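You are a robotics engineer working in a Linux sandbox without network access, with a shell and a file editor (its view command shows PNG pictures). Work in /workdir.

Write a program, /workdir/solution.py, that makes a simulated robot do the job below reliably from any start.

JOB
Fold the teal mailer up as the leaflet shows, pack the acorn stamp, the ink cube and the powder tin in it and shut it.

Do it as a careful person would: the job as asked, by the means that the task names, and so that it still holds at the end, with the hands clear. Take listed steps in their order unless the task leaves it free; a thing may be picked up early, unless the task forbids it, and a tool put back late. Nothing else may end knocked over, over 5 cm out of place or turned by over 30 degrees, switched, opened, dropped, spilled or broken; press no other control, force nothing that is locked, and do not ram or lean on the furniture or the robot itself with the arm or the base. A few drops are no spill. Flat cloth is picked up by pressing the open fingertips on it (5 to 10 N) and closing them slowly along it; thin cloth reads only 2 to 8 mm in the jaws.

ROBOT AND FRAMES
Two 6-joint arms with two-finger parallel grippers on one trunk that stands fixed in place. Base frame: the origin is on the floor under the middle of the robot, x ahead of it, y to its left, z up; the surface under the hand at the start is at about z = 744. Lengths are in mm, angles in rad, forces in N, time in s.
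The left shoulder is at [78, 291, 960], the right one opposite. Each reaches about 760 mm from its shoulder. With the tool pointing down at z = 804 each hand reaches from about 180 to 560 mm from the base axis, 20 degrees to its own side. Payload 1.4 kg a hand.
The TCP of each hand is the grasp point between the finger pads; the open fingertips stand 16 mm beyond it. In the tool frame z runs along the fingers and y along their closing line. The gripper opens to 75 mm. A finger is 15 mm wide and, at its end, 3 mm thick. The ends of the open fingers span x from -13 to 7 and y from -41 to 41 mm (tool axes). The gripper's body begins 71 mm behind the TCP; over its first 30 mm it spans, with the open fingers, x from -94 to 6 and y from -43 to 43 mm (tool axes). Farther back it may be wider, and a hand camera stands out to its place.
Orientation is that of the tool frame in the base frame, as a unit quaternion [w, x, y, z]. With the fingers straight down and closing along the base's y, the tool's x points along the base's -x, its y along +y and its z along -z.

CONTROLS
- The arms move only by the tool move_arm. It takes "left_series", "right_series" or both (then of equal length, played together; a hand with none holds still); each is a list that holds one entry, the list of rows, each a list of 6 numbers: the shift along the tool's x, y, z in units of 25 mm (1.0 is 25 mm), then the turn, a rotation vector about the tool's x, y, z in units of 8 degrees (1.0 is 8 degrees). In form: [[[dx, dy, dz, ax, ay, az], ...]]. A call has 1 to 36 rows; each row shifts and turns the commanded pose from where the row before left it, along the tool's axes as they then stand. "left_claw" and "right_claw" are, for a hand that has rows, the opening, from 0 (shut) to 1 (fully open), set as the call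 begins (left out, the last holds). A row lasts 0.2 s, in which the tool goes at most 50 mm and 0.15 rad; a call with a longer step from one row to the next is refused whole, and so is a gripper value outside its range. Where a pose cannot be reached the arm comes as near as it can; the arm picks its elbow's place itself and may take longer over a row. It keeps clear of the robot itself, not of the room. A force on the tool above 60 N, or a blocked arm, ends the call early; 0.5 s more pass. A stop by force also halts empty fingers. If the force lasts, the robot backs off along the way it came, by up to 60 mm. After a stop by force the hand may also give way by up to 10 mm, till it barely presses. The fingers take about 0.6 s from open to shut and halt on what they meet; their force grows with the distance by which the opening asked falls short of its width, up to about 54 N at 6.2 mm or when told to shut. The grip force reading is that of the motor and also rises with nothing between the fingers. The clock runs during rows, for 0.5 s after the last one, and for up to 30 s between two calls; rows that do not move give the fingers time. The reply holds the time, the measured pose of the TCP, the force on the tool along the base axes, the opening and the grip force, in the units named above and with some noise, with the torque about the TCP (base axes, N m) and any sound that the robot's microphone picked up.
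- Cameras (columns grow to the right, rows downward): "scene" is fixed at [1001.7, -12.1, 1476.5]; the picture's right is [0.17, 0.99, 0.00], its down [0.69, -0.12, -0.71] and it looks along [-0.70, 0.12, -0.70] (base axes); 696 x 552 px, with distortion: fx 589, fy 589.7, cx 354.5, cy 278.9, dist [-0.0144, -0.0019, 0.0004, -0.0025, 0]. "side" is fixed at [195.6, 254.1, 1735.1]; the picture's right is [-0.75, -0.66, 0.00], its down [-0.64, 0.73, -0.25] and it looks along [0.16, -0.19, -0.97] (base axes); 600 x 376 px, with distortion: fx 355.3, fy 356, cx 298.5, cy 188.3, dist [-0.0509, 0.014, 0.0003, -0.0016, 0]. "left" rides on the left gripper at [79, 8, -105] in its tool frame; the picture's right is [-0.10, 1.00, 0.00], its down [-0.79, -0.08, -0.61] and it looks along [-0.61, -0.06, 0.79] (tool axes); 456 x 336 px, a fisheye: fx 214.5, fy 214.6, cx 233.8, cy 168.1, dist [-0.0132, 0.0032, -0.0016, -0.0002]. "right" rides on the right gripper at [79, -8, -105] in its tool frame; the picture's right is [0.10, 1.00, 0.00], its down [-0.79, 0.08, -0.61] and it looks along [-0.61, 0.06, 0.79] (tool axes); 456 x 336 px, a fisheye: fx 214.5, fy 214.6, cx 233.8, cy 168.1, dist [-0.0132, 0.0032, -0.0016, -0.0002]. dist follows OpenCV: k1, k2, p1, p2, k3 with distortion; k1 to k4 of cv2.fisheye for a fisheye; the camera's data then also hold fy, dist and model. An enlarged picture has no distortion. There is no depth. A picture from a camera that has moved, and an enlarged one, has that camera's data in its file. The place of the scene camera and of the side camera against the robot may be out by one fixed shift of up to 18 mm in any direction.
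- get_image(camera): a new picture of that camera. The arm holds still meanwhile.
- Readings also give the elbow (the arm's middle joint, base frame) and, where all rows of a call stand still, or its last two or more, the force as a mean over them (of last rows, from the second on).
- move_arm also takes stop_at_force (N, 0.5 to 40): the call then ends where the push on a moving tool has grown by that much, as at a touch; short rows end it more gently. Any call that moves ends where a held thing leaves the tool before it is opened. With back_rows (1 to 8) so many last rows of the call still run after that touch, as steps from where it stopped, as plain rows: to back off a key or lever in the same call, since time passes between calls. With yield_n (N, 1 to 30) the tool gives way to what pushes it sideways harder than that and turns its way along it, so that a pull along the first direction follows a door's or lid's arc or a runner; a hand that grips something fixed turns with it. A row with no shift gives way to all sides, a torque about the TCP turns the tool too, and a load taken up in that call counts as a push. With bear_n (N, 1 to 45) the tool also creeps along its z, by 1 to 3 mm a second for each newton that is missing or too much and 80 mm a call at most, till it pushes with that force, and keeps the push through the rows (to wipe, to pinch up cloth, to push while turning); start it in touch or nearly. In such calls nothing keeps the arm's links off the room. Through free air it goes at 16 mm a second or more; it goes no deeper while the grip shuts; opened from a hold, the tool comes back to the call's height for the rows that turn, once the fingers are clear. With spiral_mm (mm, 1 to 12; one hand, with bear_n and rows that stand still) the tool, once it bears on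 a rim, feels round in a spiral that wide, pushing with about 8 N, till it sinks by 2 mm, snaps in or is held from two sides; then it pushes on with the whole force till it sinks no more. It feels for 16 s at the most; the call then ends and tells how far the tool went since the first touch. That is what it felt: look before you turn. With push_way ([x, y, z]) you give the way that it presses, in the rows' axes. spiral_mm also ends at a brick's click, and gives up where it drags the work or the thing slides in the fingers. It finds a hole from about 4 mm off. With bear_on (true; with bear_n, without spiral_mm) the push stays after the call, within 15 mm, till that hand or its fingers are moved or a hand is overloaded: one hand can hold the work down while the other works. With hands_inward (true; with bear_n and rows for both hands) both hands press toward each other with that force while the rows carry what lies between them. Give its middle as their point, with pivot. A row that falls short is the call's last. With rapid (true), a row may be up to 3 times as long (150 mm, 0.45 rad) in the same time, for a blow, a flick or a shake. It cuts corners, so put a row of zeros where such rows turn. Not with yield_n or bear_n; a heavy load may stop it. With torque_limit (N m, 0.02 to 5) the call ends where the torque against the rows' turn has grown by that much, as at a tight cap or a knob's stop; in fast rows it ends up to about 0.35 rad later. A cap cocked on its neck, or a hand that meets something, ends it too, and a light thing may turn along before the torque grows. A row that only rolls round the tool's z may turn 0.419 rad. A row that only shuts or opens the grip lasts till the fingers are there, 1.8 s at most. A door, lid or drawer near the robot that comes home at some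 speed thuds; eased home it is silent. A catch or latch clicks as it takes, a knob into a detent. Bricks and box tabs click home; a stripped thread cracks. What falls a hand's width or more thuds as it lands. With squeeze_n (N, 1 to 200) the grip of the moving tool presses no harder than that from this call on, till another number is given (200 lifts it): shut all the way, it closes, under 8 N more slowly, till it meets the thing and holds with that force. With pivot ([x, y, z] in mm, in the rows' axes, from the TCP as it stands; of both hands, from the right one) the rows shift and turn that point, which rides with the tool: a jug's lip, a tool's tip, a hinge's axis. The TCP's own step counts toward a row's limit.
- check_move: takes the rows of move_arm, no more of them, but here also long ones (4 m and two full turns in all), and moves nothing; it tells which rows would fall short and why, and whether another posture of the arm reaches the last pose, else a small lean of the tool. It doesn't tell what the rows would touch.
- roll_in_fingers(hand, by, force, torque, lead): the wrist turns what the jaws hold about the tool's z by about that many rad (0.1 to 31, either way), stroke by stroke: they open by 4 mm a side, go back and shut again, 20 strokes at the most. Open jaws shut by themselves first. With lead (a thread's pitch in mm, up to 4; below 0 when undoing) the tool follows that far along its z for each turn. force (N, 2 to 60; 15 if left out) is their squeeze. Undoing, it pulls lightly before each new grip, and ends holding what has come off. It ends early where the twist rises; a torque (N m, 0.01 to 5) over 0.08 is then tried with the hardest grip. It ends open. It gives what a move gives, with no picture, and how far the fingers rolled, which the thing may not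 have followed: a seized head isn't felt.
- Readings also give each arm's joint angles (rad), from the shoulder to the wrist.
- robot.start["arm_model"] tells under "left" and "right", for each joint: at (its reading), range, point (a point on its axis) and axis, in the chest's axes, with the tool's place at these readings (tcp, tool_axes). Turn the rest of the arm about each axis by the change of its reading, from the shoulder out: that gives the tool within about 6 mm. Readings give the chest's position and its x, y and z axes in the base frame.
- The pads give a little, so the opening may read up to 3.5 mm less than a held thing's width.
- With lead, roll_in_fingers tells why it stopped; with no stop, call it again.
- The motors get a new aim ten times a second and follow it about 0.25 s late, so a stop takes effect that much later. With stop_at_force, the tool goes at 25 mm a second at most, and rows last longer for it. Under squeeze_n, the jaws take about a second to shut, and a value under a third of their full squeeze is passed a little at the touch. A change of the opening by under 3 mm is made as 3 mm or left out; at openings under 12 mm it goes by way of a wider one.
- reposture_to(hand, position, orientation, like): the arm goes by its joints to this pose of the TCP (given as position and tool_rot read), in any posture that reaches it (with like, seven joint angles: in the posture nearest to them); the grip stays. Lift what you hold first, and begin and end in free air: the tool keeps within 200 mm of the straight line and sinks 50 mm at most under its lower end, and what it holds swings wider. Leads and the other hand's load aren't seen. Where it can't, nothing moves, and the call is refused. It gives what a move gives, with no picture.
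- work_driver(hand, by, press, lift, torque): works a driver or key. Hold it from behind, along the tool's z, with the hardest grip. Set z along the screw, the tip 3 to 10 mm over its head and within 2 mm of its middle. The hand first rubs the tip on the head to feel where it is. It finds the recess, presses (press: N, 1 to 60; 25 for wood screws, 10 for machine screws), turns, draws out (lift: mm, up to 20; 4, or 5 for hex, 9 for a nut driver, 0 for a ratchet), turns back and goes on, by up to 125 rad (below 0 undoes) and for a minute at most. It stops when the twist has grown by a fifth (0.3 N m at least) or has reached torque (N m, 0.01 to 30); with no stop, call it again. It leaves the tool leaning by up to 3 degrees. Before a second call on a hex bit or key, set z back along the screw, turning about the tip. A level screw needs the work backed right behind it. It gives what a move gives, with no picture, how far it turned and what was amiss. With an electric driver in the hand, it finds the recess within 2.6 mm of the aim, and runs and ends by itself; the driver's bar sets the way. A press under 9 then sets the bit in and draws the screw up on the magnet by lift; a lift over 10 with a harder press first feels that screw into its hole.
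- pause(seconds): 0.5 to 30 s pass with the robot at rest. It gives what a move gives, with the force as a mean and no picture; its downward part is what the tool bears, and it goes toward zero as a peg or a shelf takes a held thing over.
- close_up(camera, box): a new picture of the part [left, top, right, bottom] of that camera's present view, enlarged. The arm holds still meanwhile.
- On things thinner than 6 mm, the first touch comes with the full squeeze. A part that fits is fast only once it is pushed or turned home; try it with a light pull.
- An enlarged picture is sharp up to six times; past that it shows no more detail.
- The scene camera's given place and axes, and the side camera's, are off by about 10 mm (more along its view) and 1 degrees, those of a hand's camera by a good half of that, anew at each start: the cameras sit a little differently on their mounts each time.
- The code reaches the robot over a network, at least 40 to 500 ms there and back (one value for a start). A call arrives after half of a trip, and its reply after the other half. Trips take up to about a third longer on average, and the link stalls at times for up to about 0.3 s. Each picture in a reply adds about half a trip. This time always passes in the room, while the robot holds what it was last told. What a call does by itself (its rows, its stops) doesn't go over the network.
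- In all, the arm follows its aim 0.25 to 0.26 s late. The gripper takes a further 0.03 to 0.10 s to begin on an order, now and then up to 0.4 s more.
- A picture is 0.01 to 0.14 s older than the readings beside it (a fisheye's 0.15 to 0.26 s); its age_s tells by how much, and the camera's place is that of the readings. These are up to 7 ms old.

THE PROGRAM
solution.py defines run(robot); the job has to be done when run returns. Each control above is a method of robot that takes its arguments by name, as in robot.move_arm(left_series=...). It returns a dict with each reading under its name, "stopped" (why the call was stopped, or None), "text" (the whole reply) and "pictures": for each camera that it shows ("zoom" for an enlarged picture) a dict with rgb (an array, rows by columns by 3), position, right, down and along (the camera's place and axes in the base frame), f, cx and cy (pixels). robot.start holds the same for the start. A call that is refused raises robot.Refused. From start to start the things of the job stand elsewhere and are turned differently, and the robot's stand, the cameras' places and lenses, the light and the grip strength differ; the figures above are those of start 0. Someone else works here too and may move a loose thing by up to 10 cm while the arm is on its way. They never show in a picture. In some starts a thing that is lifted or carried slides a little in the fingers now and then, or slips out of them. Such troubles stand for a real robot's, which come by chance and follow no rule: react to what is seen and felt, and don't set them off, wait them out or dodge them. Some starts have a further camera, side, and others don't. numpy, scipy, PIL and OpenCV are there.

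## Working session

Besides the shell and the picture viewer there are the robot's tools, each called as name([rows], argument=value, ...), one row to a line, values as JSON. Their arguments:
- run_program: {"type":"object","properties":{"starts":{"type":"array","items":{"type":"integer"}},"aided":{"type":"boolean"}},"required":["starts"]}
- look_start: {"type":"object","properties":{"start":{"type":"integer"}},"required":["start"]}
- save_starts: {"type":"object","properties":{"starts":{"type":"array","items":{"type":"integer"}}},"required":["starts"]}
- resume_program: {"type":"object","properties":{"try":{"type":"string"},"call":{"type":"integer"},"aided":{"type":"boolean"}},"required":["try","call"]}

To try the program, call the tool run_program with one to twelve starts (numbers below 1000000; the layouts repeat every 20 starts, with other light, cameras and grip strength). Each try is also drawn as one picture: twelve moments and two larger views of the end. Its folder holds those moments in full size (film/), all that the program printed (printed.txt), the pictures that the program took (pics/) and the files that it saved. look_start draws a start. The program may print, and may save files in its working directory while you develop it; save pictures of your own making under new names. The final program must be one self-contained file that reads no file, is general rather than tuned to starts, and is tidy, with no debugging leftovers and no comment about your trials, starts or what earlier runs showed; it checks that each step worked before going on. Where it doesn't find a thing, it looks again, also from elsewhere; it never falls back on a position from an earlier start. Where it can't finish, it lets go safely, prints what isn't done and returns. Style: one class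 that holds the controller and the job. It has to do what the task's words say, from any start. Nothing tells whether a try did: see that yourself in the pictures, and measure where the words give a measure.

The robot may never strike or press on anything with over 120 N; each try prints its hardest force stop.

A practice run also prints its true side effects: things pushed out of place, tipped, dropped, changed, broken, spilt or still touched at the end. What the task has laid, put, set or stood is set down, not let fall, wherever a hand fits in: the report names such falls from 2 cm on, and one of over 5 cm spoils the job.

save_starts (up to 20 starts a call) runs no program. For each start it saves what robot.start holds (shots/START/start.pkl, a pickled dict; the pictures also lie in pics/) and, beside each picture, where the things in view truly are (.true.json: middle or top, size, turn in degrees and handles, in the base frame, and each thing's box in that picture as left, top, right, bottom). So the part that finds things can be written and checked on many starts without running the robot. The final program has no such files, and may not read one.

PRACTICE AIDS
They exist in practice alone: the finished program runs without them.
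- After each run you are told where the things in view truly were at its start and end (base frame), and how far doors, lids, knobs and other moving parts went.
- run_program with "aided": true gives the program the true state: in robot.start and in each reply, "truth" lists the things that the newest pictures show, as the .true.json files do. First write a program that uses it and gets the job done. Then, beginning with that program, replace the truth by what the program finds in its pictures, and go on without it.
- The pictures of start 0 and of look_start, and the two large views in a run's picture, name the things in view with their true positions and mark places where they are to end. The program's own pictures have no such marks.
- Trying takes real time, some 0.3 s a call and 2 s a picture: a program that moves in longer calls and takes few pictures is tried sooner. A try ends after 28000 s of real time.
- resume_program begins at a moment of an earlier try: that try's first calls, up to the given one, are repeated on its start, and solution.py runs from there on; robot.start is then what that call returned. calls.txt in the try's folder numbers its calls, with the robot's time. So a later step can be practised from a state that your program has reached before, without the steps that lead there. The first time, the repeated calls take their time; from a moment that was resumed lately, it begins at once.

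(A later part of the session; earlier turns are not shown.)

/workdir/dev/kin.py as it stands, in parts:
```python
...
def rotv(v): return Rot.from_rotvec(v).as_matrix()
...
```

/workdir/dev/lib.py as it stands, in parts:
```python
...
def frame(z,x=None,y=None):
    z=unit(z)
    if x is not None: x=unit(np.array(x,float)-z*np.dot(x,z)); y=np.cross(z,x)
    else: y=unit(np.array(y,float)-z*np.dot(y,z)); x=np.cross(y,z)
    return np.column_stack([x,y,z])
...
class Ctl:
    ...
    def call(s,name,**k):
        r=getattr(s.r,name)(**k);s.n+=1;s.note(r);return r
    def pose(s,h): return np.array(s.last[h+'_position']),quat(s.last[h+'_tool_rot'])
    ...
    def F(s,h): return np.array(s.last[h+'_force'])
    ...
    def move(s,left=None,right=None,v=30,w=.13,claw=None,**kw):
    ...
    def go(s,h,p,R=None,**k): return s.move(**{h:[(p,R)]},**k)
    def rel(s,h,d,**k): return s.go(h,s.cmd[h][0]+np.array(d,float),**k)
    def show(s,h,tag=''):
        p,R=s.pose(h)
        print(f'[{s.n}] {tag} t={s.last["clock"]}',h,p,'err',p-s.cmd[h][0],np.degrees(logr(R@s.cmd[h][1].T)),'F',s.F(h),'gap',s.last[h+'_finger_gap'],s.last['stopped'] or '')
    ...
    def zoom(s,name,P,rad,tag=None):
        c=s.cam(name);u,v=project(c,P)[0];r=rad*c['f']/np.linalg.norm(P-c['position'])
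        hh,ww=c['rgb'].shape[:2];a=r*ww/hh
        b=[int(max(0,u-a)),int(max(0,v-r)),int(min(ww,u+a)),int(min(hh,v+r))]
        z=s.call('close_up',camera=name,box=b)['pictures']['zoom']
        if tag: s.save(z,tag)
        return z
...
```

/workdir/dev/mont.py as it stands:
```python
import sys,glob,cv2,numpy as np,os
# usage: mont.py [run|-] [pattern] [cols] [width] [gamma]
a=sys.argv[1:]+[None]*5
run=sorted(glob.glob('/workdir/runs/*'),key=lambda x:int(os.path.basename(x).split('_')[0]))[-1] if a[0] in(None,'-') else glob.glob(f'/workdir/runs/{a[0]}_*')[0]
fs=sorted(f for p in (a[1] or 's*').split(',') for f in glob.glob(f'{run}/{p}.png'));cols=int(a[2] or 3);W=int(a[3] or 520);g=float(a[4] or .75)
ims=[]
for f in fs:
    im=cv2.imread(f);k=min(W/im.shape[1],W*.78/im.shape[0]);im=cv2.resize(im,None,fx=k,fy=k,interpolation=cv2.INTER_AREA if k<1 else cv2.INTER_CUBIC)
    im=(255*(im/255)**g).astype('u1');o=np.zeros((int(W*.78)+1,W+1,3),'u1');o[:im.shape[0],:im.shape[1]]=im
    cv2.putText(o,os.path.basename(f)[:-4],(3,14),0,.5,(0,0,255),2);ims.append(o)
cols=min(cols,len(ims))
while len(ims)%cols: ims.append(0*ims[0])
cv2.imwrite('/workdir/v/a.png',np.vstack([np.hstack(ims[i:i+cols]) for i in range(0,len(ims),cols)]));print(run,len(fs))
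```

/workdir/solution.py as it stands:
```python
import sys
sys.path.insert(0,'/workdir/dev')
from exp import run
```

View /workdir/v/a.png

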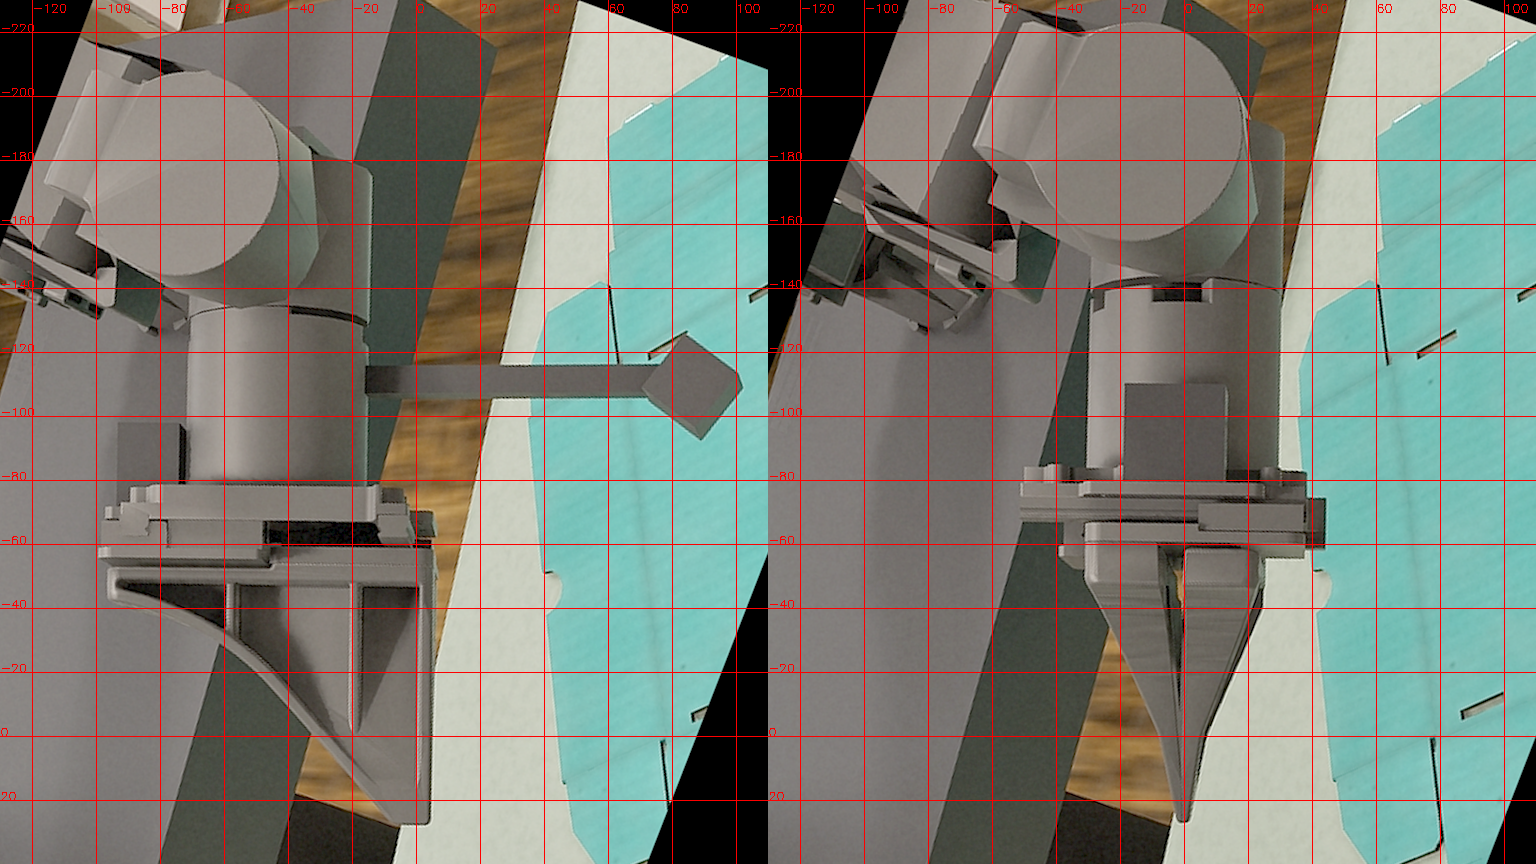

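```bash
cd /workdir
cat >> dev/lib.py <<'E'
    def M(s):
        t=s.truth[''];a=np.radians(t['yaw'])
        return np.array(t['centre'],float),rotv([0,0,a])
    def ang(s,tag=''):
        d={''.join(w[0] for w in k.split()):round(t['now']) for k,t in s.truth.items() if 'now' in t and abs(t['now'])>.6}
        t=s.truth[''];print('   ',tag,t['centre'],t['yaw'],t['tilt'],d)
E
cat > dev/exp.py <<'E'
from lib import *
def run(robot):
    c=Ctl(robot)
    C,Q=c.M();W=lambda *p:C+Q@np.array(p,float)
    Rr=Q@frame([-.25,.25,-1],x=[.5,-1,0]);tr=np.array([0,0,16.])
    Rl=Q@frame([.36,0,-1],x=[0,-1,0]);tl=np.array([0,37.5,16.])
    c.move(right=[(W(20,0,30)-Rr@tr,Rr)],left=[(W(-235,0,30)-Rl@tl,Rl)],claw={'left':1,'right':0});c.show('left');c.show('right')
    c.rel('right',[0,0,-45],v=5,stop_at_force=10);c.show('right','touch');print(c.last['text'][:300])
    print(Q.T@(c.pose('right')[0]+Rr@tr-C))
    c.rel('right',[0,0,0]);c.show('right','zero')
    c.rel('right',[0,0,-3]);c.show('right','-3')
    c.rel('right',[0,0,-3]);c.show('right','-3')
    c.rel('right',[0,0,0]);c.show('right','zero')
    c.rel('left',[0,0,-45],v=5,stop_at_force=6);c.show('left','touch');c.show('right')
    print(Q.T@(c.pose('left')[0]+Rl@tl-C))
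    c.rel('left',[0,0,0]);c.show('left','zero')
    c.zoom('left',W(-225,0,0),50,'a')
    for i in range(6):
        c.rel('left',Q@[4,0,0]);c.show('left','push');c.ang()
    c.zoom('left',W(-225,0,0),50,'b')
    for i in range(4):
        c.rel('left',Q@[1,0,3]);c.show('left','lift');c.ang()
    c.zoom('left',W(-225,0,0),50,'c');c.ang()
    c.zoom('scene',W(-100,0,0),200,'c');c.ang()
E
```

```text
(no output)
```

run_program(starts=[14], aided=true)

```text
start 14: the program ran to its end; ended at 23 s after 22 calls; force stops 0; side effects: so mailer is still touched; picture: runs/006_start14/film.png
truly, at the start (base frame, mm): teal mailer middle [374.0, 121.0, 737.0], turned -84.0 degrees; acorn stamp middle [485.0, -214.0, 753.0], turned 34.0 degrees; teal mailer inside top [378.0, 121.0, 738.0], turned -84.0 degrees; ink cube middle [522.0, -275.0, 751.0], turned 20.0 degrees; powder tin middle [549.0, -341.0, 752.0], turned 38.0 degrees; teal mailer front wall middle [292.0, 112.0, 737.0], turned to 0.0 degrees (shut 90.0, open 0.0); teal mailer right front ear middle [305.0, -3.0, 737.0], turned to -0.0 degrees (shut 90.0, open 0.0); teal mailer right outer wall middle [387.0, -3.0, 737.0], turned to -0.0 degrees (shut 90.0, open 0.0); teal mailer back wall middle [457.0, 130.0, 737.0], turned to -0.0 degrees (shut 90.0, open 0.0); teal mailer right wall top middle [390.0, -36.0, 737.0], turned to 0.0 degrees (shut 90.0, open 0.0); teal mailer left front ear middle [280.0, 228.0, 737.0], turned to -0.0 degrees (shut 90.0, open 0.0); teal mailer left outer wall middle [361.0, 245.0, 737.0], turned to -0.0 degrees (shut 90.0, open 0.0); teal mailer right back ear middle [467.0, 14.0, 737.0], turned to 0.0 degrees (shut 90.0, open 0.0); teal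 mailer right inner wall middle [394.0, -67.0, 737.0], turned to 0.0 degrees (shut 90.0, open 0.0); teal mailer left wall top middle [357.0, 277.0, 737.0], turned to 0.0 degrees (shut 90.0, open 0.0); teal mailer left back ear middle [443.0, 245.0, 737.0], turned to 0.0 degrees (shut 90.0, open 0.0)
truly, at the end (base frame, mm): teal mailer middle [374.0, 121.0, 737.0], turned -84.0 degrees; acorn stamp middle [485.0, -214.0, 753.0], turned 34.0 degrees; teal mailer inside top [378.0, 121.0, 738.0], turned -84.0 degrees; ink cube middle [522.0, -275.0, 751.0], turned 20.0 degrees; powder tin middle [549.0, -341.0, 752.0], turned 38.0 degrees; teal mailer left inner wall middle [354.0, 309.0, 737.0], turned to -0.0 degrees (shut 90.0, open 0.0); teal mailer left wall top middle [357.0, 278.0, 737.0], turned to -0.0 degrees (shut 90.0, open 0.0); teal mailer left outer wall middle [361.0, 245.0, 737.0], turned to 0.0 degrees (shut 90.0, open 0.0); teal mailer front wall middle [292.0, 112.0, 737.0], turned to 0.0 degrees (shut 90.0, open 0.0); teal mailer back wall middle [457.0, 130.0, 737.0], turned to -0.0 degrees (shut 90.0, open 0.0); teal mailer right outer wall middle [387.0, -3.0, 737.0], turned to 0.0 degrees (shut 90.0, open 0.0); teal mailer left front ear middle [281.0, 228.0, 737.0], turned to -0.0 degrees (shut 90.0, open 0.0); teal mailer left back ear middle [443.0, 245.0, 737.0], turned to 0.0 degrees (shut 90.0, open 0.0); teal mailer right front ear middle [305.0, -3.0, 737.0], turned to 0.0 degrees (shut 90.0, open 0.0); teal mailer right back ear middle [467.0, 14.0, 737.0], turned to 0.0 degrees (shut 90.0, open 0.0); teal mailer right wall top middle [390.0, -35.0, 737.0], turned to 0.0 degrees (shut 90.0, open 0.0)
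truly, parts that move: teal mailer front wall turns from 90 (shut) to 0 (open) degrees: 0 at the start, 0 to 0 on the way, 0 at the end; teal mailer right front ear turns from 90 (shut) to 0 (open) degrees: -0 at the start, -0 to -0 on the way, 0 at the end; teal mailer right outer wall turns from 90 (shut) to 0 (open) degrees: -0 at the start, -0 to -0 on the way, 0 at the end; teal mailer back wall turns from 90 (shut) to 0 (open) degrees: -0 at the start, -0 to -0 on the way, -0 at the end; teal mailer right wall top turns from 90 (shut) to 0 (open) degrees: 0 at the start, 0 to 0 on the way, 0 at the end; teal mailer left front ear turns from 90 (shut) to 0 (open) degrees: -0 at the start, -0 to -0 on the way, -0 at the end; teal mailer left outer wall turns from 90 (shut) to 0 (open) degrees: -0 at the start, -0 to -0 on the way, 0 at the end; teal mailer right back ear turns from 90 (shut) to 0 (open) degrees: 0 at the start, 0 to 0 on the way, 0 at the end
0.5  3.3] gap 0.0 
[4] -3 t=9.2 right [371.9  97.6 758. ] err [ 0.4 -0.2  2.4] [-0.1 -0.  -0. ] F [-1.6 -2.6  5.2] gap 0.0 
[5] -3 t=10.1 right [371.2  97.7 757.4] err [-0.3 -0.1  4.8] [-0.1 -0.  -0. ] F [0.  0.3 9.2] gap 0.0 
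[6] zero t=10.9 right [371.2  97.6 757.4] err [-0.3 -0.2  4.8] [-0.1 -0.  -0. ] F [ 0.2 -0.2  9.5] gap 0.0 
[7] touch t=13.2 left [350.5 325.8 762.9] err [0. 0. 0.] [0. 0. 0.] F [1.4 0.6 1.8] gap 75.0 stopped in row 9 (left hand): the force on the tool changed by as much as was asked; the commanded pose now lies on the row's line, as far along as the tool got
[7]  t=13.2 right [371.   98.  758.8] err [-0.5  0.2  6.2] [0. 0. 0.] F [ 0.3 -1.   3.8] gap 0.0 stopped in row 9 (left hand): the force on the tool changed by as much as was asked; the commanded pose now lies on the row's line, as far along as the tool got
[-236.    -2.    -1.9]
[8] zero t=14.0 left [350.6 325.8 762.8] err [ 0.1  0.  -0.1] [0. 0. 0.] F [0.4 1.4 1. ] gap 75.0 
[10] push t=15.0 left [350.6 324.4 762.3] err [-0.3  2.6 -0.6] [ 0.7  0.  -0.2] F [0.1 2.6 2.4] gap 75.0 
     [374.0, 121.0, 737.0] -84.0 0 {}
[11] push t=15.8 left [350.8 323.6 762.1] err [-0.5  5.8 -0.8] [ 1.5  0.1 -0.5] F [1.7 4.1 3.9] gap 75.0 
     [374.0, 121.0, 737.0] -84.0 0 {}
[12] push t=16.6 left [350.7 322.5 761.2] err [-1.1  8.6 -1.7] [ 2.5  0.3 -0.7] F [1.1 5.2 3.2] gap 75.0 
     [374.0, 121.0, 737.0] -84.0 0 {}
[13] push t=17.4 left [350.9 321.9 760.5] err [-1.3 12.  -2.4] [ 3.4  0.3 -0.7] F [-0.2  6.5  4.9] gap 75.0 
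     [374.0, 121.0, 737.0] -84.0 0 {}
[14] push t=18.2 left [351.1 318.5 760.4] err [-1.5 12.6 -2.5] [ 3.7  0.2 -1. ] F [1.1 6.6 5.2] gap 75.0 
     [374.0, 121.0, 737.0] -84.0 0 {}
[15] push t=19.1 left [351.  317.5 759.9] err [-2.  15.6 -3. ] [ 4.4  0.2 -1. ] F [1.1 7.  6.1] gap 75.0 
     [374.0, 121.0, 737.0] -84.0 0 {}
[17] lift t=20.0 left [352.1 305.7 763.3] err [-1.   4.8 -2.6] [ 1.5  0.1 -0.6] F [ 0.8  2.3 -1.4] gap 75.0 
     [374.0, 121.0, 737.0] -84.0 0 {}
[18] lift t=20.8 left [352.8 302.7 766.8] err [-0.4  2.8 -2.1] [ 0.7 -0.1 -0.4] F [ 0.2  0.  -1.3] gap 75.0 
     [374.0, 121.0, 737.0] -84.0 0 {}
[19] lift t=21.6 left [353.3 300.7 770. ] err [-0.   1.8 -1.9] [ 0.6 -0.1 -0.3] F [-0.1  0.8 -1.4] gap 75.0 
     [374.0, 121.0, 737.0] -84.0 0 {}
[20] lift t=22.4 left [353.1 299.8 772.9] err [-0.3  1.8 -2. ] [ 0.6 -0.  -0.2] F [-1.9  0.4 -2. ] gap 75.0 
     [374.0, 121.0, 737.0] -84.0 0 {}
     [374.0, 121.0, 737.0] -84.0 0 {}
     [374.0, 121.0, 737.0] -84.0 0 {}
```

```bash
cd /workdir && python3 dev/mont.py - 's*' 2 560 .7; head -22 runs/006*/printed.txt
```

```text
/workdir/runs/006_start14 4
[1]  t=5.4 left [351.  325.6 795.1] err [-1.6  0.6  0.3] [0.4 0.2 0.4] F [-1.9 -0.8 -0.1] gap 75.0 
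[1]  t=5.4 right [371.8  97.7 782.9] err [-0.9  0.7  0.8] [ 0.3 -0.   0.2] F [-3.7 -3.9  0.6] gap 0.0 
[2] touch t=7.6 right [371.5  97.8 758.6] err [0. 0. 0.] [0. 0. 0.] F [ 0.5 -1.   3. ] gap 0.0 stopped in row 8 (right hand): the force on the tool changed by as much as was asked; the commanded pose now lies on the row's line, as far along as the tool got
clock: 7.6
left_position: [350.9, 325.7, 795.2]
left_tool_rot: [0.008, -0.056, 0.984, -0.167]
left_force: [-1.0, 0.1, -0.1]
left_ft_torque: [-0.01, -0.01, 0.0]
left_finger_gap: 75.0
left_finger_force: 0.0
left_joint angles: [-0.255, 0.52, 0.0, 1.995, 0.679, 1.237, -0.15]
left_elbow: [206.0, 337.8, 1
[19.  -1.1  6.5]
[3] zero t=8.4 right [371.6  97.8 758.7] err [0.1 0.  0.1] [0. 0. 0.] F [ 0.2 -0.5  3.3] gap 0.0 
[4] -3 t=9.2 right [371.9  97.6 758. ] err [ 0.4 -0.2  2.4] [-0.1 -0.  -0. ] F [-1.6 -2.6  5.2] gap 0.0 
[5] -3 t=10.1 right [371.2  97.7 757.4] err [-0.3 -0.1  4.8] [-0.1 -0.  -0. ] F [0.  0.3 9.2] gap 0.0 
[6] zero t=10.9 right [371.2  97.6 757.4] err [-0.3 -0.2  4.8] [-0.1 -0.  -0. ] F [ 0.2 -0.2  9.5] gap 0.0 
[7] touch t=13.2 left [350.5 325.8 762.9] err [0. 0. 0.] [0. 0. 0.] F [1.4 0.6 1.8] gap 75.0 stopped in row 9 (left hand): the force on the tool changed by as much as was asked; the commanded pose now lies on the row's line, as far along as the tool got
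[7]  t=13.2 right [371.   98.  758.8] err [-0.5  0.2  6.2] [0. 0. 0.] F [ 0.3 -1.   3.8] gap 0.0 stopped in row 9 (left hand): the force on the tool changed by as much as was asked; the commanded pose now lies on the row's line, as far along as the tool got
[-236.    -2.    -1.9]
[8] zero t=14.0 left [350.6 325.8 762.8] err [ 0.1  0.  -0.1] [0. 0. 0.] F [0.4 1.4 1. ] gap 75.0 
[10] push t=15.0 left [350.6 324.4 762.3] err [-0.3  2.6 -0.6] [ 0.7  0.  -0.2] F [0.1 2.6 2.4] gap 75.0 
```

View /workdir/v/a.png

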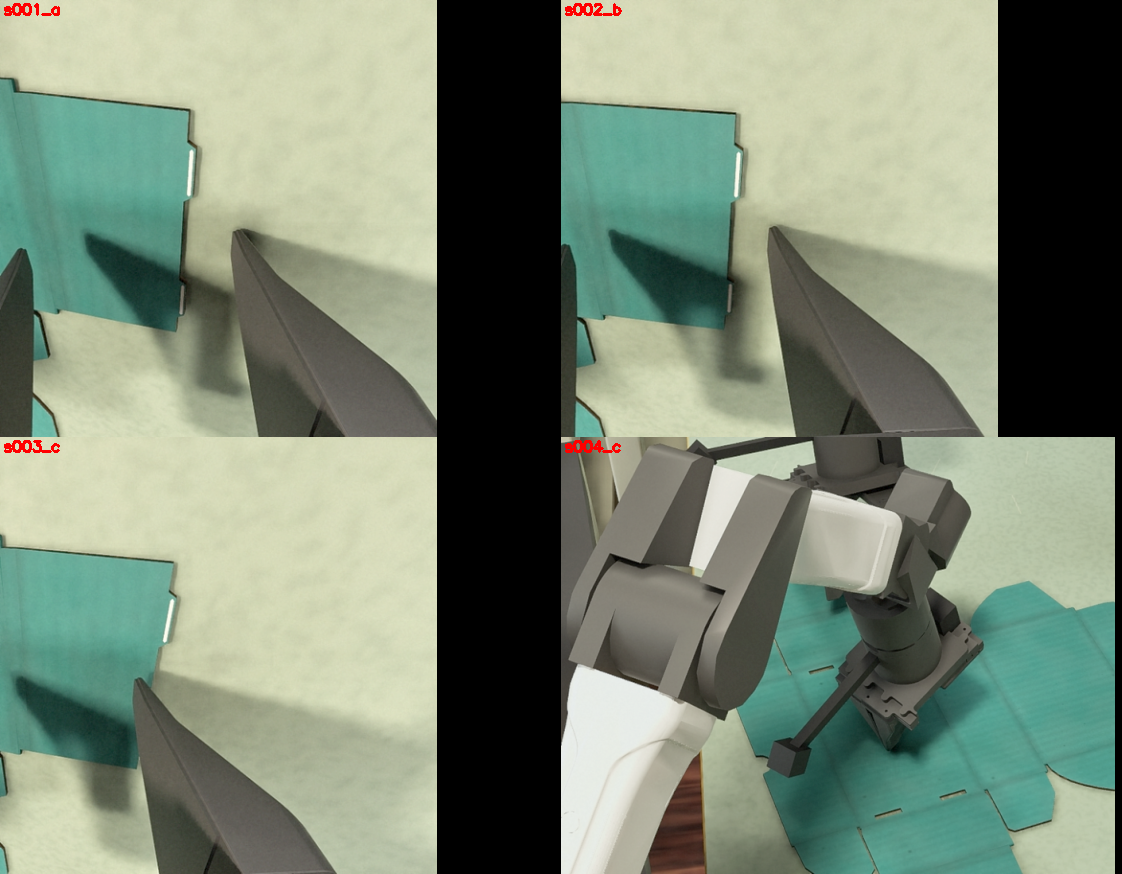

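```bash
cd /workdir
cat > dev/exp.py <<'E'
from lib import *
def run(robot):
    c=Ctl(robot)
    C,Q=c.M();W=lambda *p:C+Q@np.array(p,float)
    Rr=Q@frame([-.25,.25,-1],x=[.5,-1,0]);tr=np.array([0,0,16.])
    Rl=Q@frame([.26,0,-1],x=[0,-1,0]);tl=np.array([0,37.5,16.])
    def sl(tag):
        p,R=c.pose('left');t=Q.T@(p+R@tl-C);p,R=c.cmd['left'];u=Q.T@(p+R@tl-C)
        print(c.n,tag,t,u,Q.T@c.F('left'),'R',c.pose('right')[0][2],c.F('right'),end='');c.ang()
    def tip(*p,**k): c.go('left',W(*p)-Rl@tl,Rl,**k)
    c.move(right=[(W(20,0,30)-Rr@tr,Rr)],left=[(W(-230,0,30)-Rl@tl,Rl)],claw={'left':1,'right':0})
    c.rel('right',[0,0,-45],v=5,stop_at_force=6)
    c.move(right=[c.cmd['right']]*6,bear_n=15,bear_on=True,push_way=(Rr.T@[0,0,-1]).tolist());c.show('right');print([l for l in c.last['text'].split('\n') if not l.startswith(('left','right','chest'))])
    c.rel('left',[0,0,-45],v=5,stop_at_force=5);sl('touch')
    p,R=c.pose('left');z=(Q.T@(p+R@tl-C))[2]+1.2
    tip(-232,0,z+5);sl('up');tip(-230,0,z);sl('dn')
    for x in range(-225,-204,5): tip(x,0,z);sl('push')
    c.zoom('left',W(-225,0,0),40,'b')
    for i in range(1,5): tip(-205+i,0,z+3*i);sl('lift')
    c.zoom('left',W(-215,0,10),50,'c');c.ang()
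E
```

```text
(no output)
```

run_program(starts=[14], aided=true)

```text
start 14: the program ran to its end; ended at 21 s after 17 calls; force stops 0; side effects: so mailer is still touched; so mailer left inner is still touched; picture: runs/007_start14/film.png
truly, at the start (base frame, mm): teal mailer middle [374.0, 121.0, 737.0], turned -84.0 degrees; acorn stamp middle [485.0, -214.0, 753.0], turned 34.0 degrees; teal mailer inside top [378.0, 121.0, 738.0], turned -84.0 degrees; ink cube middle [522.0, -275.0, 751.0], turned 20.0 degrees; powder tin middle [549.0, -341.0, 752.0], turned 38.0 degrees; teal mailer front wall middle [292.0, 112.0, 737.0], turned to 0.0 degrees (shut 90.0, open 0.0); teal mailer right front ear middle [305.0, -3.0, 737.0], turned to -0.0 degrees (shut 90.0, open 0.0); teal mailer right outer wall middle [387.0, -3.0, 737.0], turned to -0.0 degrees (shut 90.0, open 0.0); teal mailer back wall middle [457.0, 130.0, 737.0], turned to -0.0 degrees (shut 90.0, open 0.0); teal mailer right wall top middle [390.0, -36.0, 737.0], turned to 0.0 degrees (shut 90.0, open 0.0); teal mailer left front ear middle [280.0, 228.0, 737.0], turned to -0.0 degrees (shut 90.0, open 0.0); teal mailer left outer wall middle [361.0, 245.0, 737.0], turned to -0.0 degrees (shut 90.0, open 0.0); teal mailer right back ear middle [467.0, 14.0, 737.0], turned to 0.0 degrees (shut 90.0, open 0.0); teal mailer right inner wall middle [394.0, -67.0, 737.0], turned to 0.0 degrees (shut 90.0, open 0.0); teal mailer left wall top middle [357.0, 277.0, 737.0], turned to 0.0 degrees (shut 90.0, open 0.0); teal mailer left back ear middle [443.0, 245.0, 737.0], turned to 0.0 degrees (shut 90.0, open 0.0)
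truly, at the end (base frame, mm): teal mailer middle [374.0, 121.0, 737.0], turned -84.0 degrees; acorn stamp middle [485.0, -214.0, 753.0], turned 34.0 degrees; teal mailer inside top [378.0, 121.0, 738.0], turned -84.0 degrees; ink cube middle [522.0, -275.0, 751.0], turned 20.0 degrees; powder tin middle [549.0, -341.0, 752.0], turned 38.0 degrees; teal mailer left inner wall middle [354.0, 309.0, 744.0], turned to 2.1 degrees (shut 90.0, open 0.0); teal mailer left wall top middle [357.0, 277.0, 740.0], turned to 2.4 degrees (shut 90.0, open 0.0); teal mailer left outer wall middle [361.0, 245.0, 738.0], turned to 3.0 degrees (shut 90.0, open 0.0); teal mailer front wall middle [292.0, 112.0, 737.0], turned to 0.0 degrees (shut 90.0, open 0.0); teal mailer back wall middle [457.0, 130.0, 737.0], turned to 0.0 degrees (shut 90.0, open 0.0); teal mailer right outer wall middle [387.0, -3.0, 737.0], turned to 0.0 degrees (shut 90.0, open 0.0); teal mailer left front ear middle [281.0, 228.0, 737.0], turned to 0.0 degrees (shut 90.0, open 0.0); teal mailer left back ear middle [443.0, 245.0, 737.0], turned to 0.0 degrees (shut 90.0, open 0.0); teal mailer right front ear middle [305.0, -3.0, 737.0], turned to 0.0 degrees (shut 90.0, open 0.0); teal mailer right back ear middle [467.0, 14.0, 737.0], turned to 0.0 degrees (shut 90.0, open 0.0); teal mailer right wall top middle [390.0, -35.0, 737.0], turned to -0.0 degrees (shut 90.0, open 0.0)
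truly, parts that move: teal mailer front wall turns from 90 (shut) to 0 (open) degrees: 0 at the start, 0 to 0 on the way, 0 at the end; teal mailer right front ear turns from 90 (shut) to 0 (open) degrees: -0 at the start, -0 to -0 on the way, 0 at the end; teal mailer right outer wall turns from 90 (shut) to 0 (open) degrees: -0 at the start, -0 to -0 on the way, 0 at the end; teal mailer back wall turns from 90 (shut) to 0 (open) degrees: -0 at the start, -0 to -0 on the way, 0 at the end; teal mailer right wall top turns from 90 (shut) to 0 (open) degrees: 0 at the start, 0 to 0 on the way, -0 at the end; teal mailer left front ear turns from 90 (shut) to 0 (open) degrees: -0 at the start, -0 to -0 on the way, 0 at the end; teal mailer left outer wall turns from 90 (shut) to 0 (open) degrees: -0 at the start, -0 to 3 on the way, 3 at the end; teal mailer right back ear turns from 90 (shut) to 0 (open) degrees: 0 at the start, 0 to 0 on the way, 0 at the end
[3]  t=9.3 right [371.4  97.  756.1] err [-0.5 -0.7 -2.8] [-0.1  0.2  0.1] F [-3.3 -4.8 17. ] gap 0.0 
['clock: 9.3']
4 touch [-231.6   -2.1   -1.8] [-231.6   -2.1   -1.8] [-0.2  0.6  3.2] R 756.1 [-3.8 -3.9 15.8]     [374.0, 121.0, 737.0] -84.0 0 {}
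5 up [-232.2   -1.2    2.8] [-232.    -0.     4.4] [ 0.3  0.1 -1.3] R 756.1 [-3.8 -4.9 16.8]     [374.0, 121.0, 737.0] -84.0 0 {}
6 dn [-230.4    0.     0.2] [-230.    -0.    -0.6] [-0.7  0.5  2.5] R 756.1 [-3.1 -4.1 16. ]     [374.0, 121.0, 737.0] -84.0 0 {}
7 push [-226.1   -0.8   -1.3] [-225.     0.    -0.6] [-0.6 -0.5  0.5] R 756.1 [-3.7 -4.7 16.5]     [374.0, 121.0, 737.0] -84.0 0 {}
8 push [-220.7   -0.6   -1.5] [-220.     0.    -0.6] [-0.9 -0.8  0.4] R 756.1 [-3.4 -4.9 15.9]     [374.0, 121.0, 737.0] -84.0 0 {}
9 push [-216.9    0.3   -1.6] [-215.    -0.    -0.6] [-0.7  0.7 -0.1] R 756.1 [-3.1 -4.  16.8]     [374.0, 121.0, 737.0] -84.0 0 {}
10 push [-216.    -0.2   -1.8] [-210.     0.    -0.6] [-2.8  1.4  0.8] R 756.1 [-3.  -4.8 16.1]     [374.0, 121.0, 737.0] -84.0 0 {}
11 push [-215.2   -0.    -1.9] [-205.     0.    -0.6] [-4.3  1.6  2.7] R 756.1 [-2.6 -4.7 14.7]     [374.0, 121.0, 737.0] -84.0 0 {}
13 lift [-215.1    0.1    0.7] [-204.    -0.     2.4] [-3.8 -0.4 -1.7] R 756.1 [-3.8 -4.2 16.1]     [374.0, 121.0, 737.0] -84.0 0 {'low': 1}
14 lift [-215.1    0.1    3.9] [-203.     0.     5.4] [-5.4 -0.1 -2.4] R 756.1 [-3.5 -4.8 15.6]     [374.0, 121.0, 737.0] -84.0 0 {'low': 2, 'lwt': 1}
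15 lift [-214.8   -0.1    6.9] [-202.    -0.     8.4] [-5.4  0.8 -0.6] R 756.1 [-3.5 -5.6 16.2]     [374.0, 121.0, 737.0] -84.0 0 {'low': 2, 'lwt': 2, 'liw': 1}
16 lift [-214.5    0.1    9.5] [-201.     0.    11.4] [-5.2 -0.6 -1.4] R 756.1 [-3.1 -5.1 15.3]     [374.0, 121.0, 737.0] -84.0 0 {'low': 3, 'lwt': 2, 'liw': 2}
     [374.0, 121.0, 737.0] -84.0 0 {'low': 3, 'lwt': 2, 'liw': 2}
```

```bash
cd /workdir
cat > dev/exp.py <<'E'
from lib import *
def run(robot):
    c=Ctl(robot)
    C,Q=c.M();W=lambda *p:C+Q@np.array(p,float)
    Rr=Q@frame([-.35,.1,-1],x=[.1,-1,0]);tr=np.array([0,0,16.])
    Rl=Q@frame([.2,.26,-1],x=[-1,0,0]);tl=np.array([0,-37.5,16.])
    print(Q.T@Rl)
    def sl(tag):
        p,R=c.pose('left');t=Q.T@(p+R@tl-C);p,R=c.cmd['left'];u=Q.T@(p+R@tl-C)
        print(c.n,tag,t,u,Q.T@c.F('left'),c.last['stopped'] or '',end='');c.ang()
    def tip(*p,**k): c.go('left',W(*p)-Rl@tl,Rl,**k)
    c.move(right=[(W(75,20,30)-Rr@tr,Rr)],left=[(W(-70,-124,30)-Rl@tl,Rl)],claw={'left':1,'right':0})
    c.rel('right',[0,0,-45],v=5,stop_at_force=6)
    c.move(right=[c.cmd['right']]*6,bear_n=18,bear_on=True,push_way=(Rr.T@[0,0,-1]).tolist())
    c.rel('left',[0,0,-45],v=5,stop_at_force=5);sl('touch')
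    p,R=c.pose('left');z=(Q.T@(p+R@tl-C))[2]+1.2
    tip(-70,-124,z+5);tip(-70,-122,z);sl('dn')
    tip(-70,-100,z,v=4);sl('push')
    tip(-70,-96,z+15,v=4);sl('lift')
    tip(-70,-85,z+25,v=4);sl('lift')
    c.zoom('left',W(-70,-90,10),70,'c');c.ang()
    Rl=Q@frame([.2,.6,-1],x=[-1,0,0])
    for y,zz in((-80,25),(-100,8),(-65,30),(-100,8),(-54,35),(-100,8),(-40,38),(-100,10),(-25,35),(-100,10)):
        tip(-70,y,zz,v=6);sl('at')
    c.call('pause',seconds=10);c.ang()
    c.zoom('left',W(-70,-70,10),90,'c');c.ang()
E
```

```text
(no output)
```

run_program(starts=[14], aided=true)

```text
start 14: the program ran to its end; ended at 53 s after 22 calls; force stops 0; side effects: so mailer is still touched; picture: runs/008_start14/film.png
truly, at the start (base frame, mm): teal mailer middle [374.0, 121.0, 737.0], turned -84.0 degrees; acorn stamp middle [485.0, -214.0, 753.0], turned 34.0 degrees; teal mailer inside top [378.0, 121.0, 738.0], turned -84.0 degrees; ink cube middle [522.0, -275.0, 751.0], turned 20.0 degrees; powder tin middle [549.0, -341.0, 752.0], turned 38.0 degrees; teal mailer front wall middle [292.0, 112.0, 737.0], turned to 0.0 degrees (shut 90.0, open 0.0); teal mailer right front ear middle [305.0, -3.0, 737.0], turned to -0.0 degrees (shut 90.0, open 0.0); teal mailer right outer wall middle [387.0, -3.0, 737.0], turned to -0.0 degrees (shut 90.0, open 0.0); teal mailer back wall middle [457.0, 130.0, 737.0], turned to -0.0 degrees (shut 90.0, open 0.0); teal mailer right wall top middle [390.0, -36.0, 737.0], turned to 0.0 degrees (shut 90.0, open 0.0); teal mailer left front ear middle [280.0, 228.0, 737.0], turned to -0.0 degrees (shut 90.0, open 0.0); teal mailer left outer wall middle [361.0, 245.0, 737.0], turned to -0.0 degrees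 (shut 90.0, open 0.0); teal mailer right back ear middle [467.0, 14.0, 737.0], turned to 0.0 degrees (shut 90.0, open 0.0); teal mailer right inner wall middle [394.0, -67.0, 737.0], turned to 0.0 degrees (shut 90.0, open 0.0); teal mailer left wall top middle [357.0, 277.0, 737.0], turned to 0.0 degrees (shut 90.0, open 0.0); teal mailer left back ear middle [443.0, 245.0, 737.0], turned to 0.0 degrees (shut 90.0, open 0.0)
truly, at the end (base frame, mm): teal mailer middle [374.0, 122.0, 737.0], turned -84.0 degrees; acorn stamp middle [485.0, -214.0, 753.0], turned 34.0 degrees; teal mailer inside top [378.0, 122.0, 738.0], turned -84.0 degrees; ink cube middle [522.0, -275.0, 751.0], turned 20.0 degrees; powder tin middle [549.0, -341.0, 752.0], turned 38.0 degrees; teal mailer right outer wall middle [387.0, -3.0, 737.0], turned to 0.0 degrees (shut 90.0, open 0.0); teal mailer left front ear middle [281.0, 229.0, 737.0], turned to -0.0 degrees (shut 90.0, open 0.0); teal mailer right back ear middle [467.0, 15.0, 737.0], turned to 0.0 degrees (shut 90.0, open 0.0); teal mailer right wall top middle [390.0, -35.0, 737.0], turned to -0.0 degrees (shut 90.0, open 0.0); teal mailer front wall middle [292.0, 113.0, 737.0], turned to 0.1 degrees (shut 90.0, open 0.0); teal mailer left outer wall middle [361.0, 246.0, 737.0], turned to -0.0 degrees (shut 90.0, open 0.0); teal mailer back wall middle [457.0, 130.0, 737.0], turned to 0.0 degrees (shut 90.0, open 0.0); teal mailer right front ear middle [305.0, -2.0, 737.0], turned to -0.0 degrees (shut 90.0, open 0.0); teal mailer right inner wall middle [394.0, -67.0, 737.0], turned to -0.0 degrees (shut 90.0, open 0.0); teal mailer left wall top middle [357.0, 278.0, 737.0], turned to -0.0 degrees (shut 90.0, open 0.0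); teal mailer left inner wall middle [354.0, 310.0, 737.0], turned to -0.0 degrees (shut 90.0, open 0.0)
truly, parts that move: teal mailer front wall turns from 90 (shut) to 0 (open) degrees: 0 at the start, 0 to 0.1 on the way, 0.1 at the end; teal mailer right front ear turns from 90 (shut) to 0 (open) degrees: -0 at the start, -0 to -0 on the way, -0 at the end; teal mailer right outer wall turns from 90 (shut) to 0 (open) degrees: -0 at the start, -0 to -0 on the way, 0 at the end; teal mailer back wall turns from 90 (shut) to 0 (open) degrees: -0 at the start, -0 to -0 on the way, 0 at the end; teal mailer right wall top turns from 90 (shut) to 0 (open) degrees: 0 at the start, 0 to 0 on the way, -0 at the end; teal mailer left front ear turns from 90 (shut) to 0 (open) degrees: -0 at the start, -0 to -0 on the way, -0 at the end; teal mailer left outer wall turns from 90 (shut) to 0 (open) degrees: -0 at the start, -0 to -0 on the way, -0 at the end; teal mailer right back ear turns from 90 (shut) to 0 (open) degrees: 0 at the start, 0 to 0 on the way, 0 at the end
[[-1.   0.   0.2]
 [ 0.   1.   0.2]
 [-0.2  0.3 -1. ]]
4 touch [ -71.7 -125.7    1.7] [ -71.7 -125.7    1.7] [0.9 1.1 2.3] stopped in row 8 (left hand): the force on the tool changed by as much as was asked; the commanded pose now lies on the row's line, as far along as the tool got     [374.0, 121.0, 737.0] -84.0 0 {}
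6 dn [ -70.1 -121.6    3.4] [ -70.  -122.     2.9] [-0.2 -2.   1.8]      [374.0, 121.0, 737.0] -84.0 0 {}
7 push [ -72.  -109.2    1.8] [ -70.  -100.     2.9] [-0.2 -4.3 -2. ]      [374.0, 121.0, 737.0] -84.0 0 {}
8 lift [-68.8 -97.   17.1] [-70.  -96.   17.9] [-0.6 -0.  -1.2]      [374.0, 121.0, 737.0] -84.0 0 {}
9 lift [-69.4 -84.5  27.1] [-70.  -85.   27.9] [ 0.1  0.2 -0.8]      [374.0, 121.0, 737.0] -84.0 0 {}
     [374.0, 121.0, 737.0] -84.0 0 {}
11 at [-69.3 -79.3  25.1] [-70. -80.  25.] [ 0.4 -0.1  0.7]      [374.0, 121.0, 737.0] -84.0 0 {}
12 at [-69.  -99.7   7.7] [ -70. -100.    8.] [-0.3  0.3  1.8]      [374.0, 121.0, 737.0] -84.0 0 {}
13 at [-69.3 -65.1  29.5] [-70. -65.  30.] [ 0.7 -0.2 -1.2]      [374.0, 121.0, 737.0] -84.0 0 {}
14 at [-69.5 -99.5   8.3] [ -70. -100.    8.] [-0.1  1.1  1.3]      [374.0, 121.0, 737.0] -84.0 0 {}
15 at [-69.7 -53.6  34.5] [-70. -54.  35.] [ 0.1 -1.8 -2.2]      [374.0, 121.0, 737.0] -84.0 0 {}
16 at [-68.5 -99.5   8.3] [ -70. -100.    8.] [-1.2 -0.3  2.3]      [374.0, 121.0, 737.0] -84.0 0 {}
17 at [-69.6 -39.8  38.6] [-70. -40.  38.] [-0.3 -1.6  0.7]      [374.0, 121.0, 737.0] -84.0 0 {}
18 at [-70.  -99.8  10.9] [ -70. -100.   10.] [-0.7  0.6  1.9]      [374.0, 121.0, 737.0] -84.0 0 {}
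19 at [-69.7 -24.4  35.6] [-70. -25.  35.] [-1.1 -0.5  1.1]      [374.0, 121.0, 737.0] -84.0 0 {}
20 at [ -70.1 -100.2   11. ] [ -70. -100.   10.] [ 0.7  1.2 -1.3]      [374.0, 121.0, 737.0] -84.0 0 {}
     [374.0, 122.0, 737.0] -84.0 0 {}
     [374.0, 122.0, 737.0] -84.0 0 {}
```

```bash
cd /workdir && cat > dev/exp.py <<'E'
from lib import *
def run(robot):
    c=Ctl(robot)
    C,Q=c.M();W=lambda *p:C+Q@np.array(p,float)
    Rr=Q@frame([-.5,.1,-1],x=[.1,-1,0]);tr=np.array([0,0,16.])
    Rl=Q@frame([0,.26,-1],x=[-1,0,0]);tl=np.array([0,-37.5,16.])
    def sl(tag):
        p,R=c.pose('left');t=Q.T@(p+R@tl-C);p,R=c.cmd['left'];u=Q.T@(p+R@tl-C)
        print(c.n,tag,t,u,Q.T@c.F('left'),(c.last['stopped'] or '')[:20],end='');c.ang()
    def tip(*p,**k): c.go('left',W(*p)-Rl@tl,Rl,**k)
    X=-60
    c.move(right=[(W(75,20,30)-Rr@tr,Rr)],left=[(W(X,-124,30)-Rl@tl,Rl)],claw={'left':1,'right':0})
    c.rel('right',[0,0,-45],v=5,stop_at_force=6)
    c.move(right=[c.cmd['right']]*6,bear_n=25,bear_on=True,push_way=(Rr.T@[0,0,-1]).tolist())
    for tilt,push in((.26,10),(.26,20),(.6,12),(.6,22),(1,15)):
        Rl=Q@frame([0,tilt,-1],x=[-1,0,0]);tip(X,-124,14)
        c.rel('left',[0,0,-25],v=5,stop_at_force=5);sl('touch')
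        p,R=c.pose('left');z=(Q.T@(p+R@tl-C))[2]+1.0
        tip(X,-124,z+5);tip(X,-122,z)
        tip(X,-110+push,z,v=4);sl('push')
        c.zoom('left',W(X,-112,0),30,'p')
        for dz in(2,4,7,12): tip(X,-110+push,z+dz,v=2);sl('lift')
        if c.truth['front wall']['now']>3: break
        tip(X,-124,25)
    else: return
    tip(X,-85,z+25,v=4);sl('lift')
    c.zoom('left',W(X,-90,10),70,'c');c.ang()
    Rl=Q@frame([0,.6,-1],x=[-1,0,0])
    for y,zz in((-80,25),(-110,8),(-65,30),(-100,8),(-54,35),(-100,8),(-40,38),(-100,10),(-25,35),(-100,10)):
        tip(X,y,zz,v=6);sl('at')
    c.call('pause',seconds=10);c.ang()
    c.zoom('left',W(X,-70,10),90,'c');c.ang()
E
```

```text
(no output)
```

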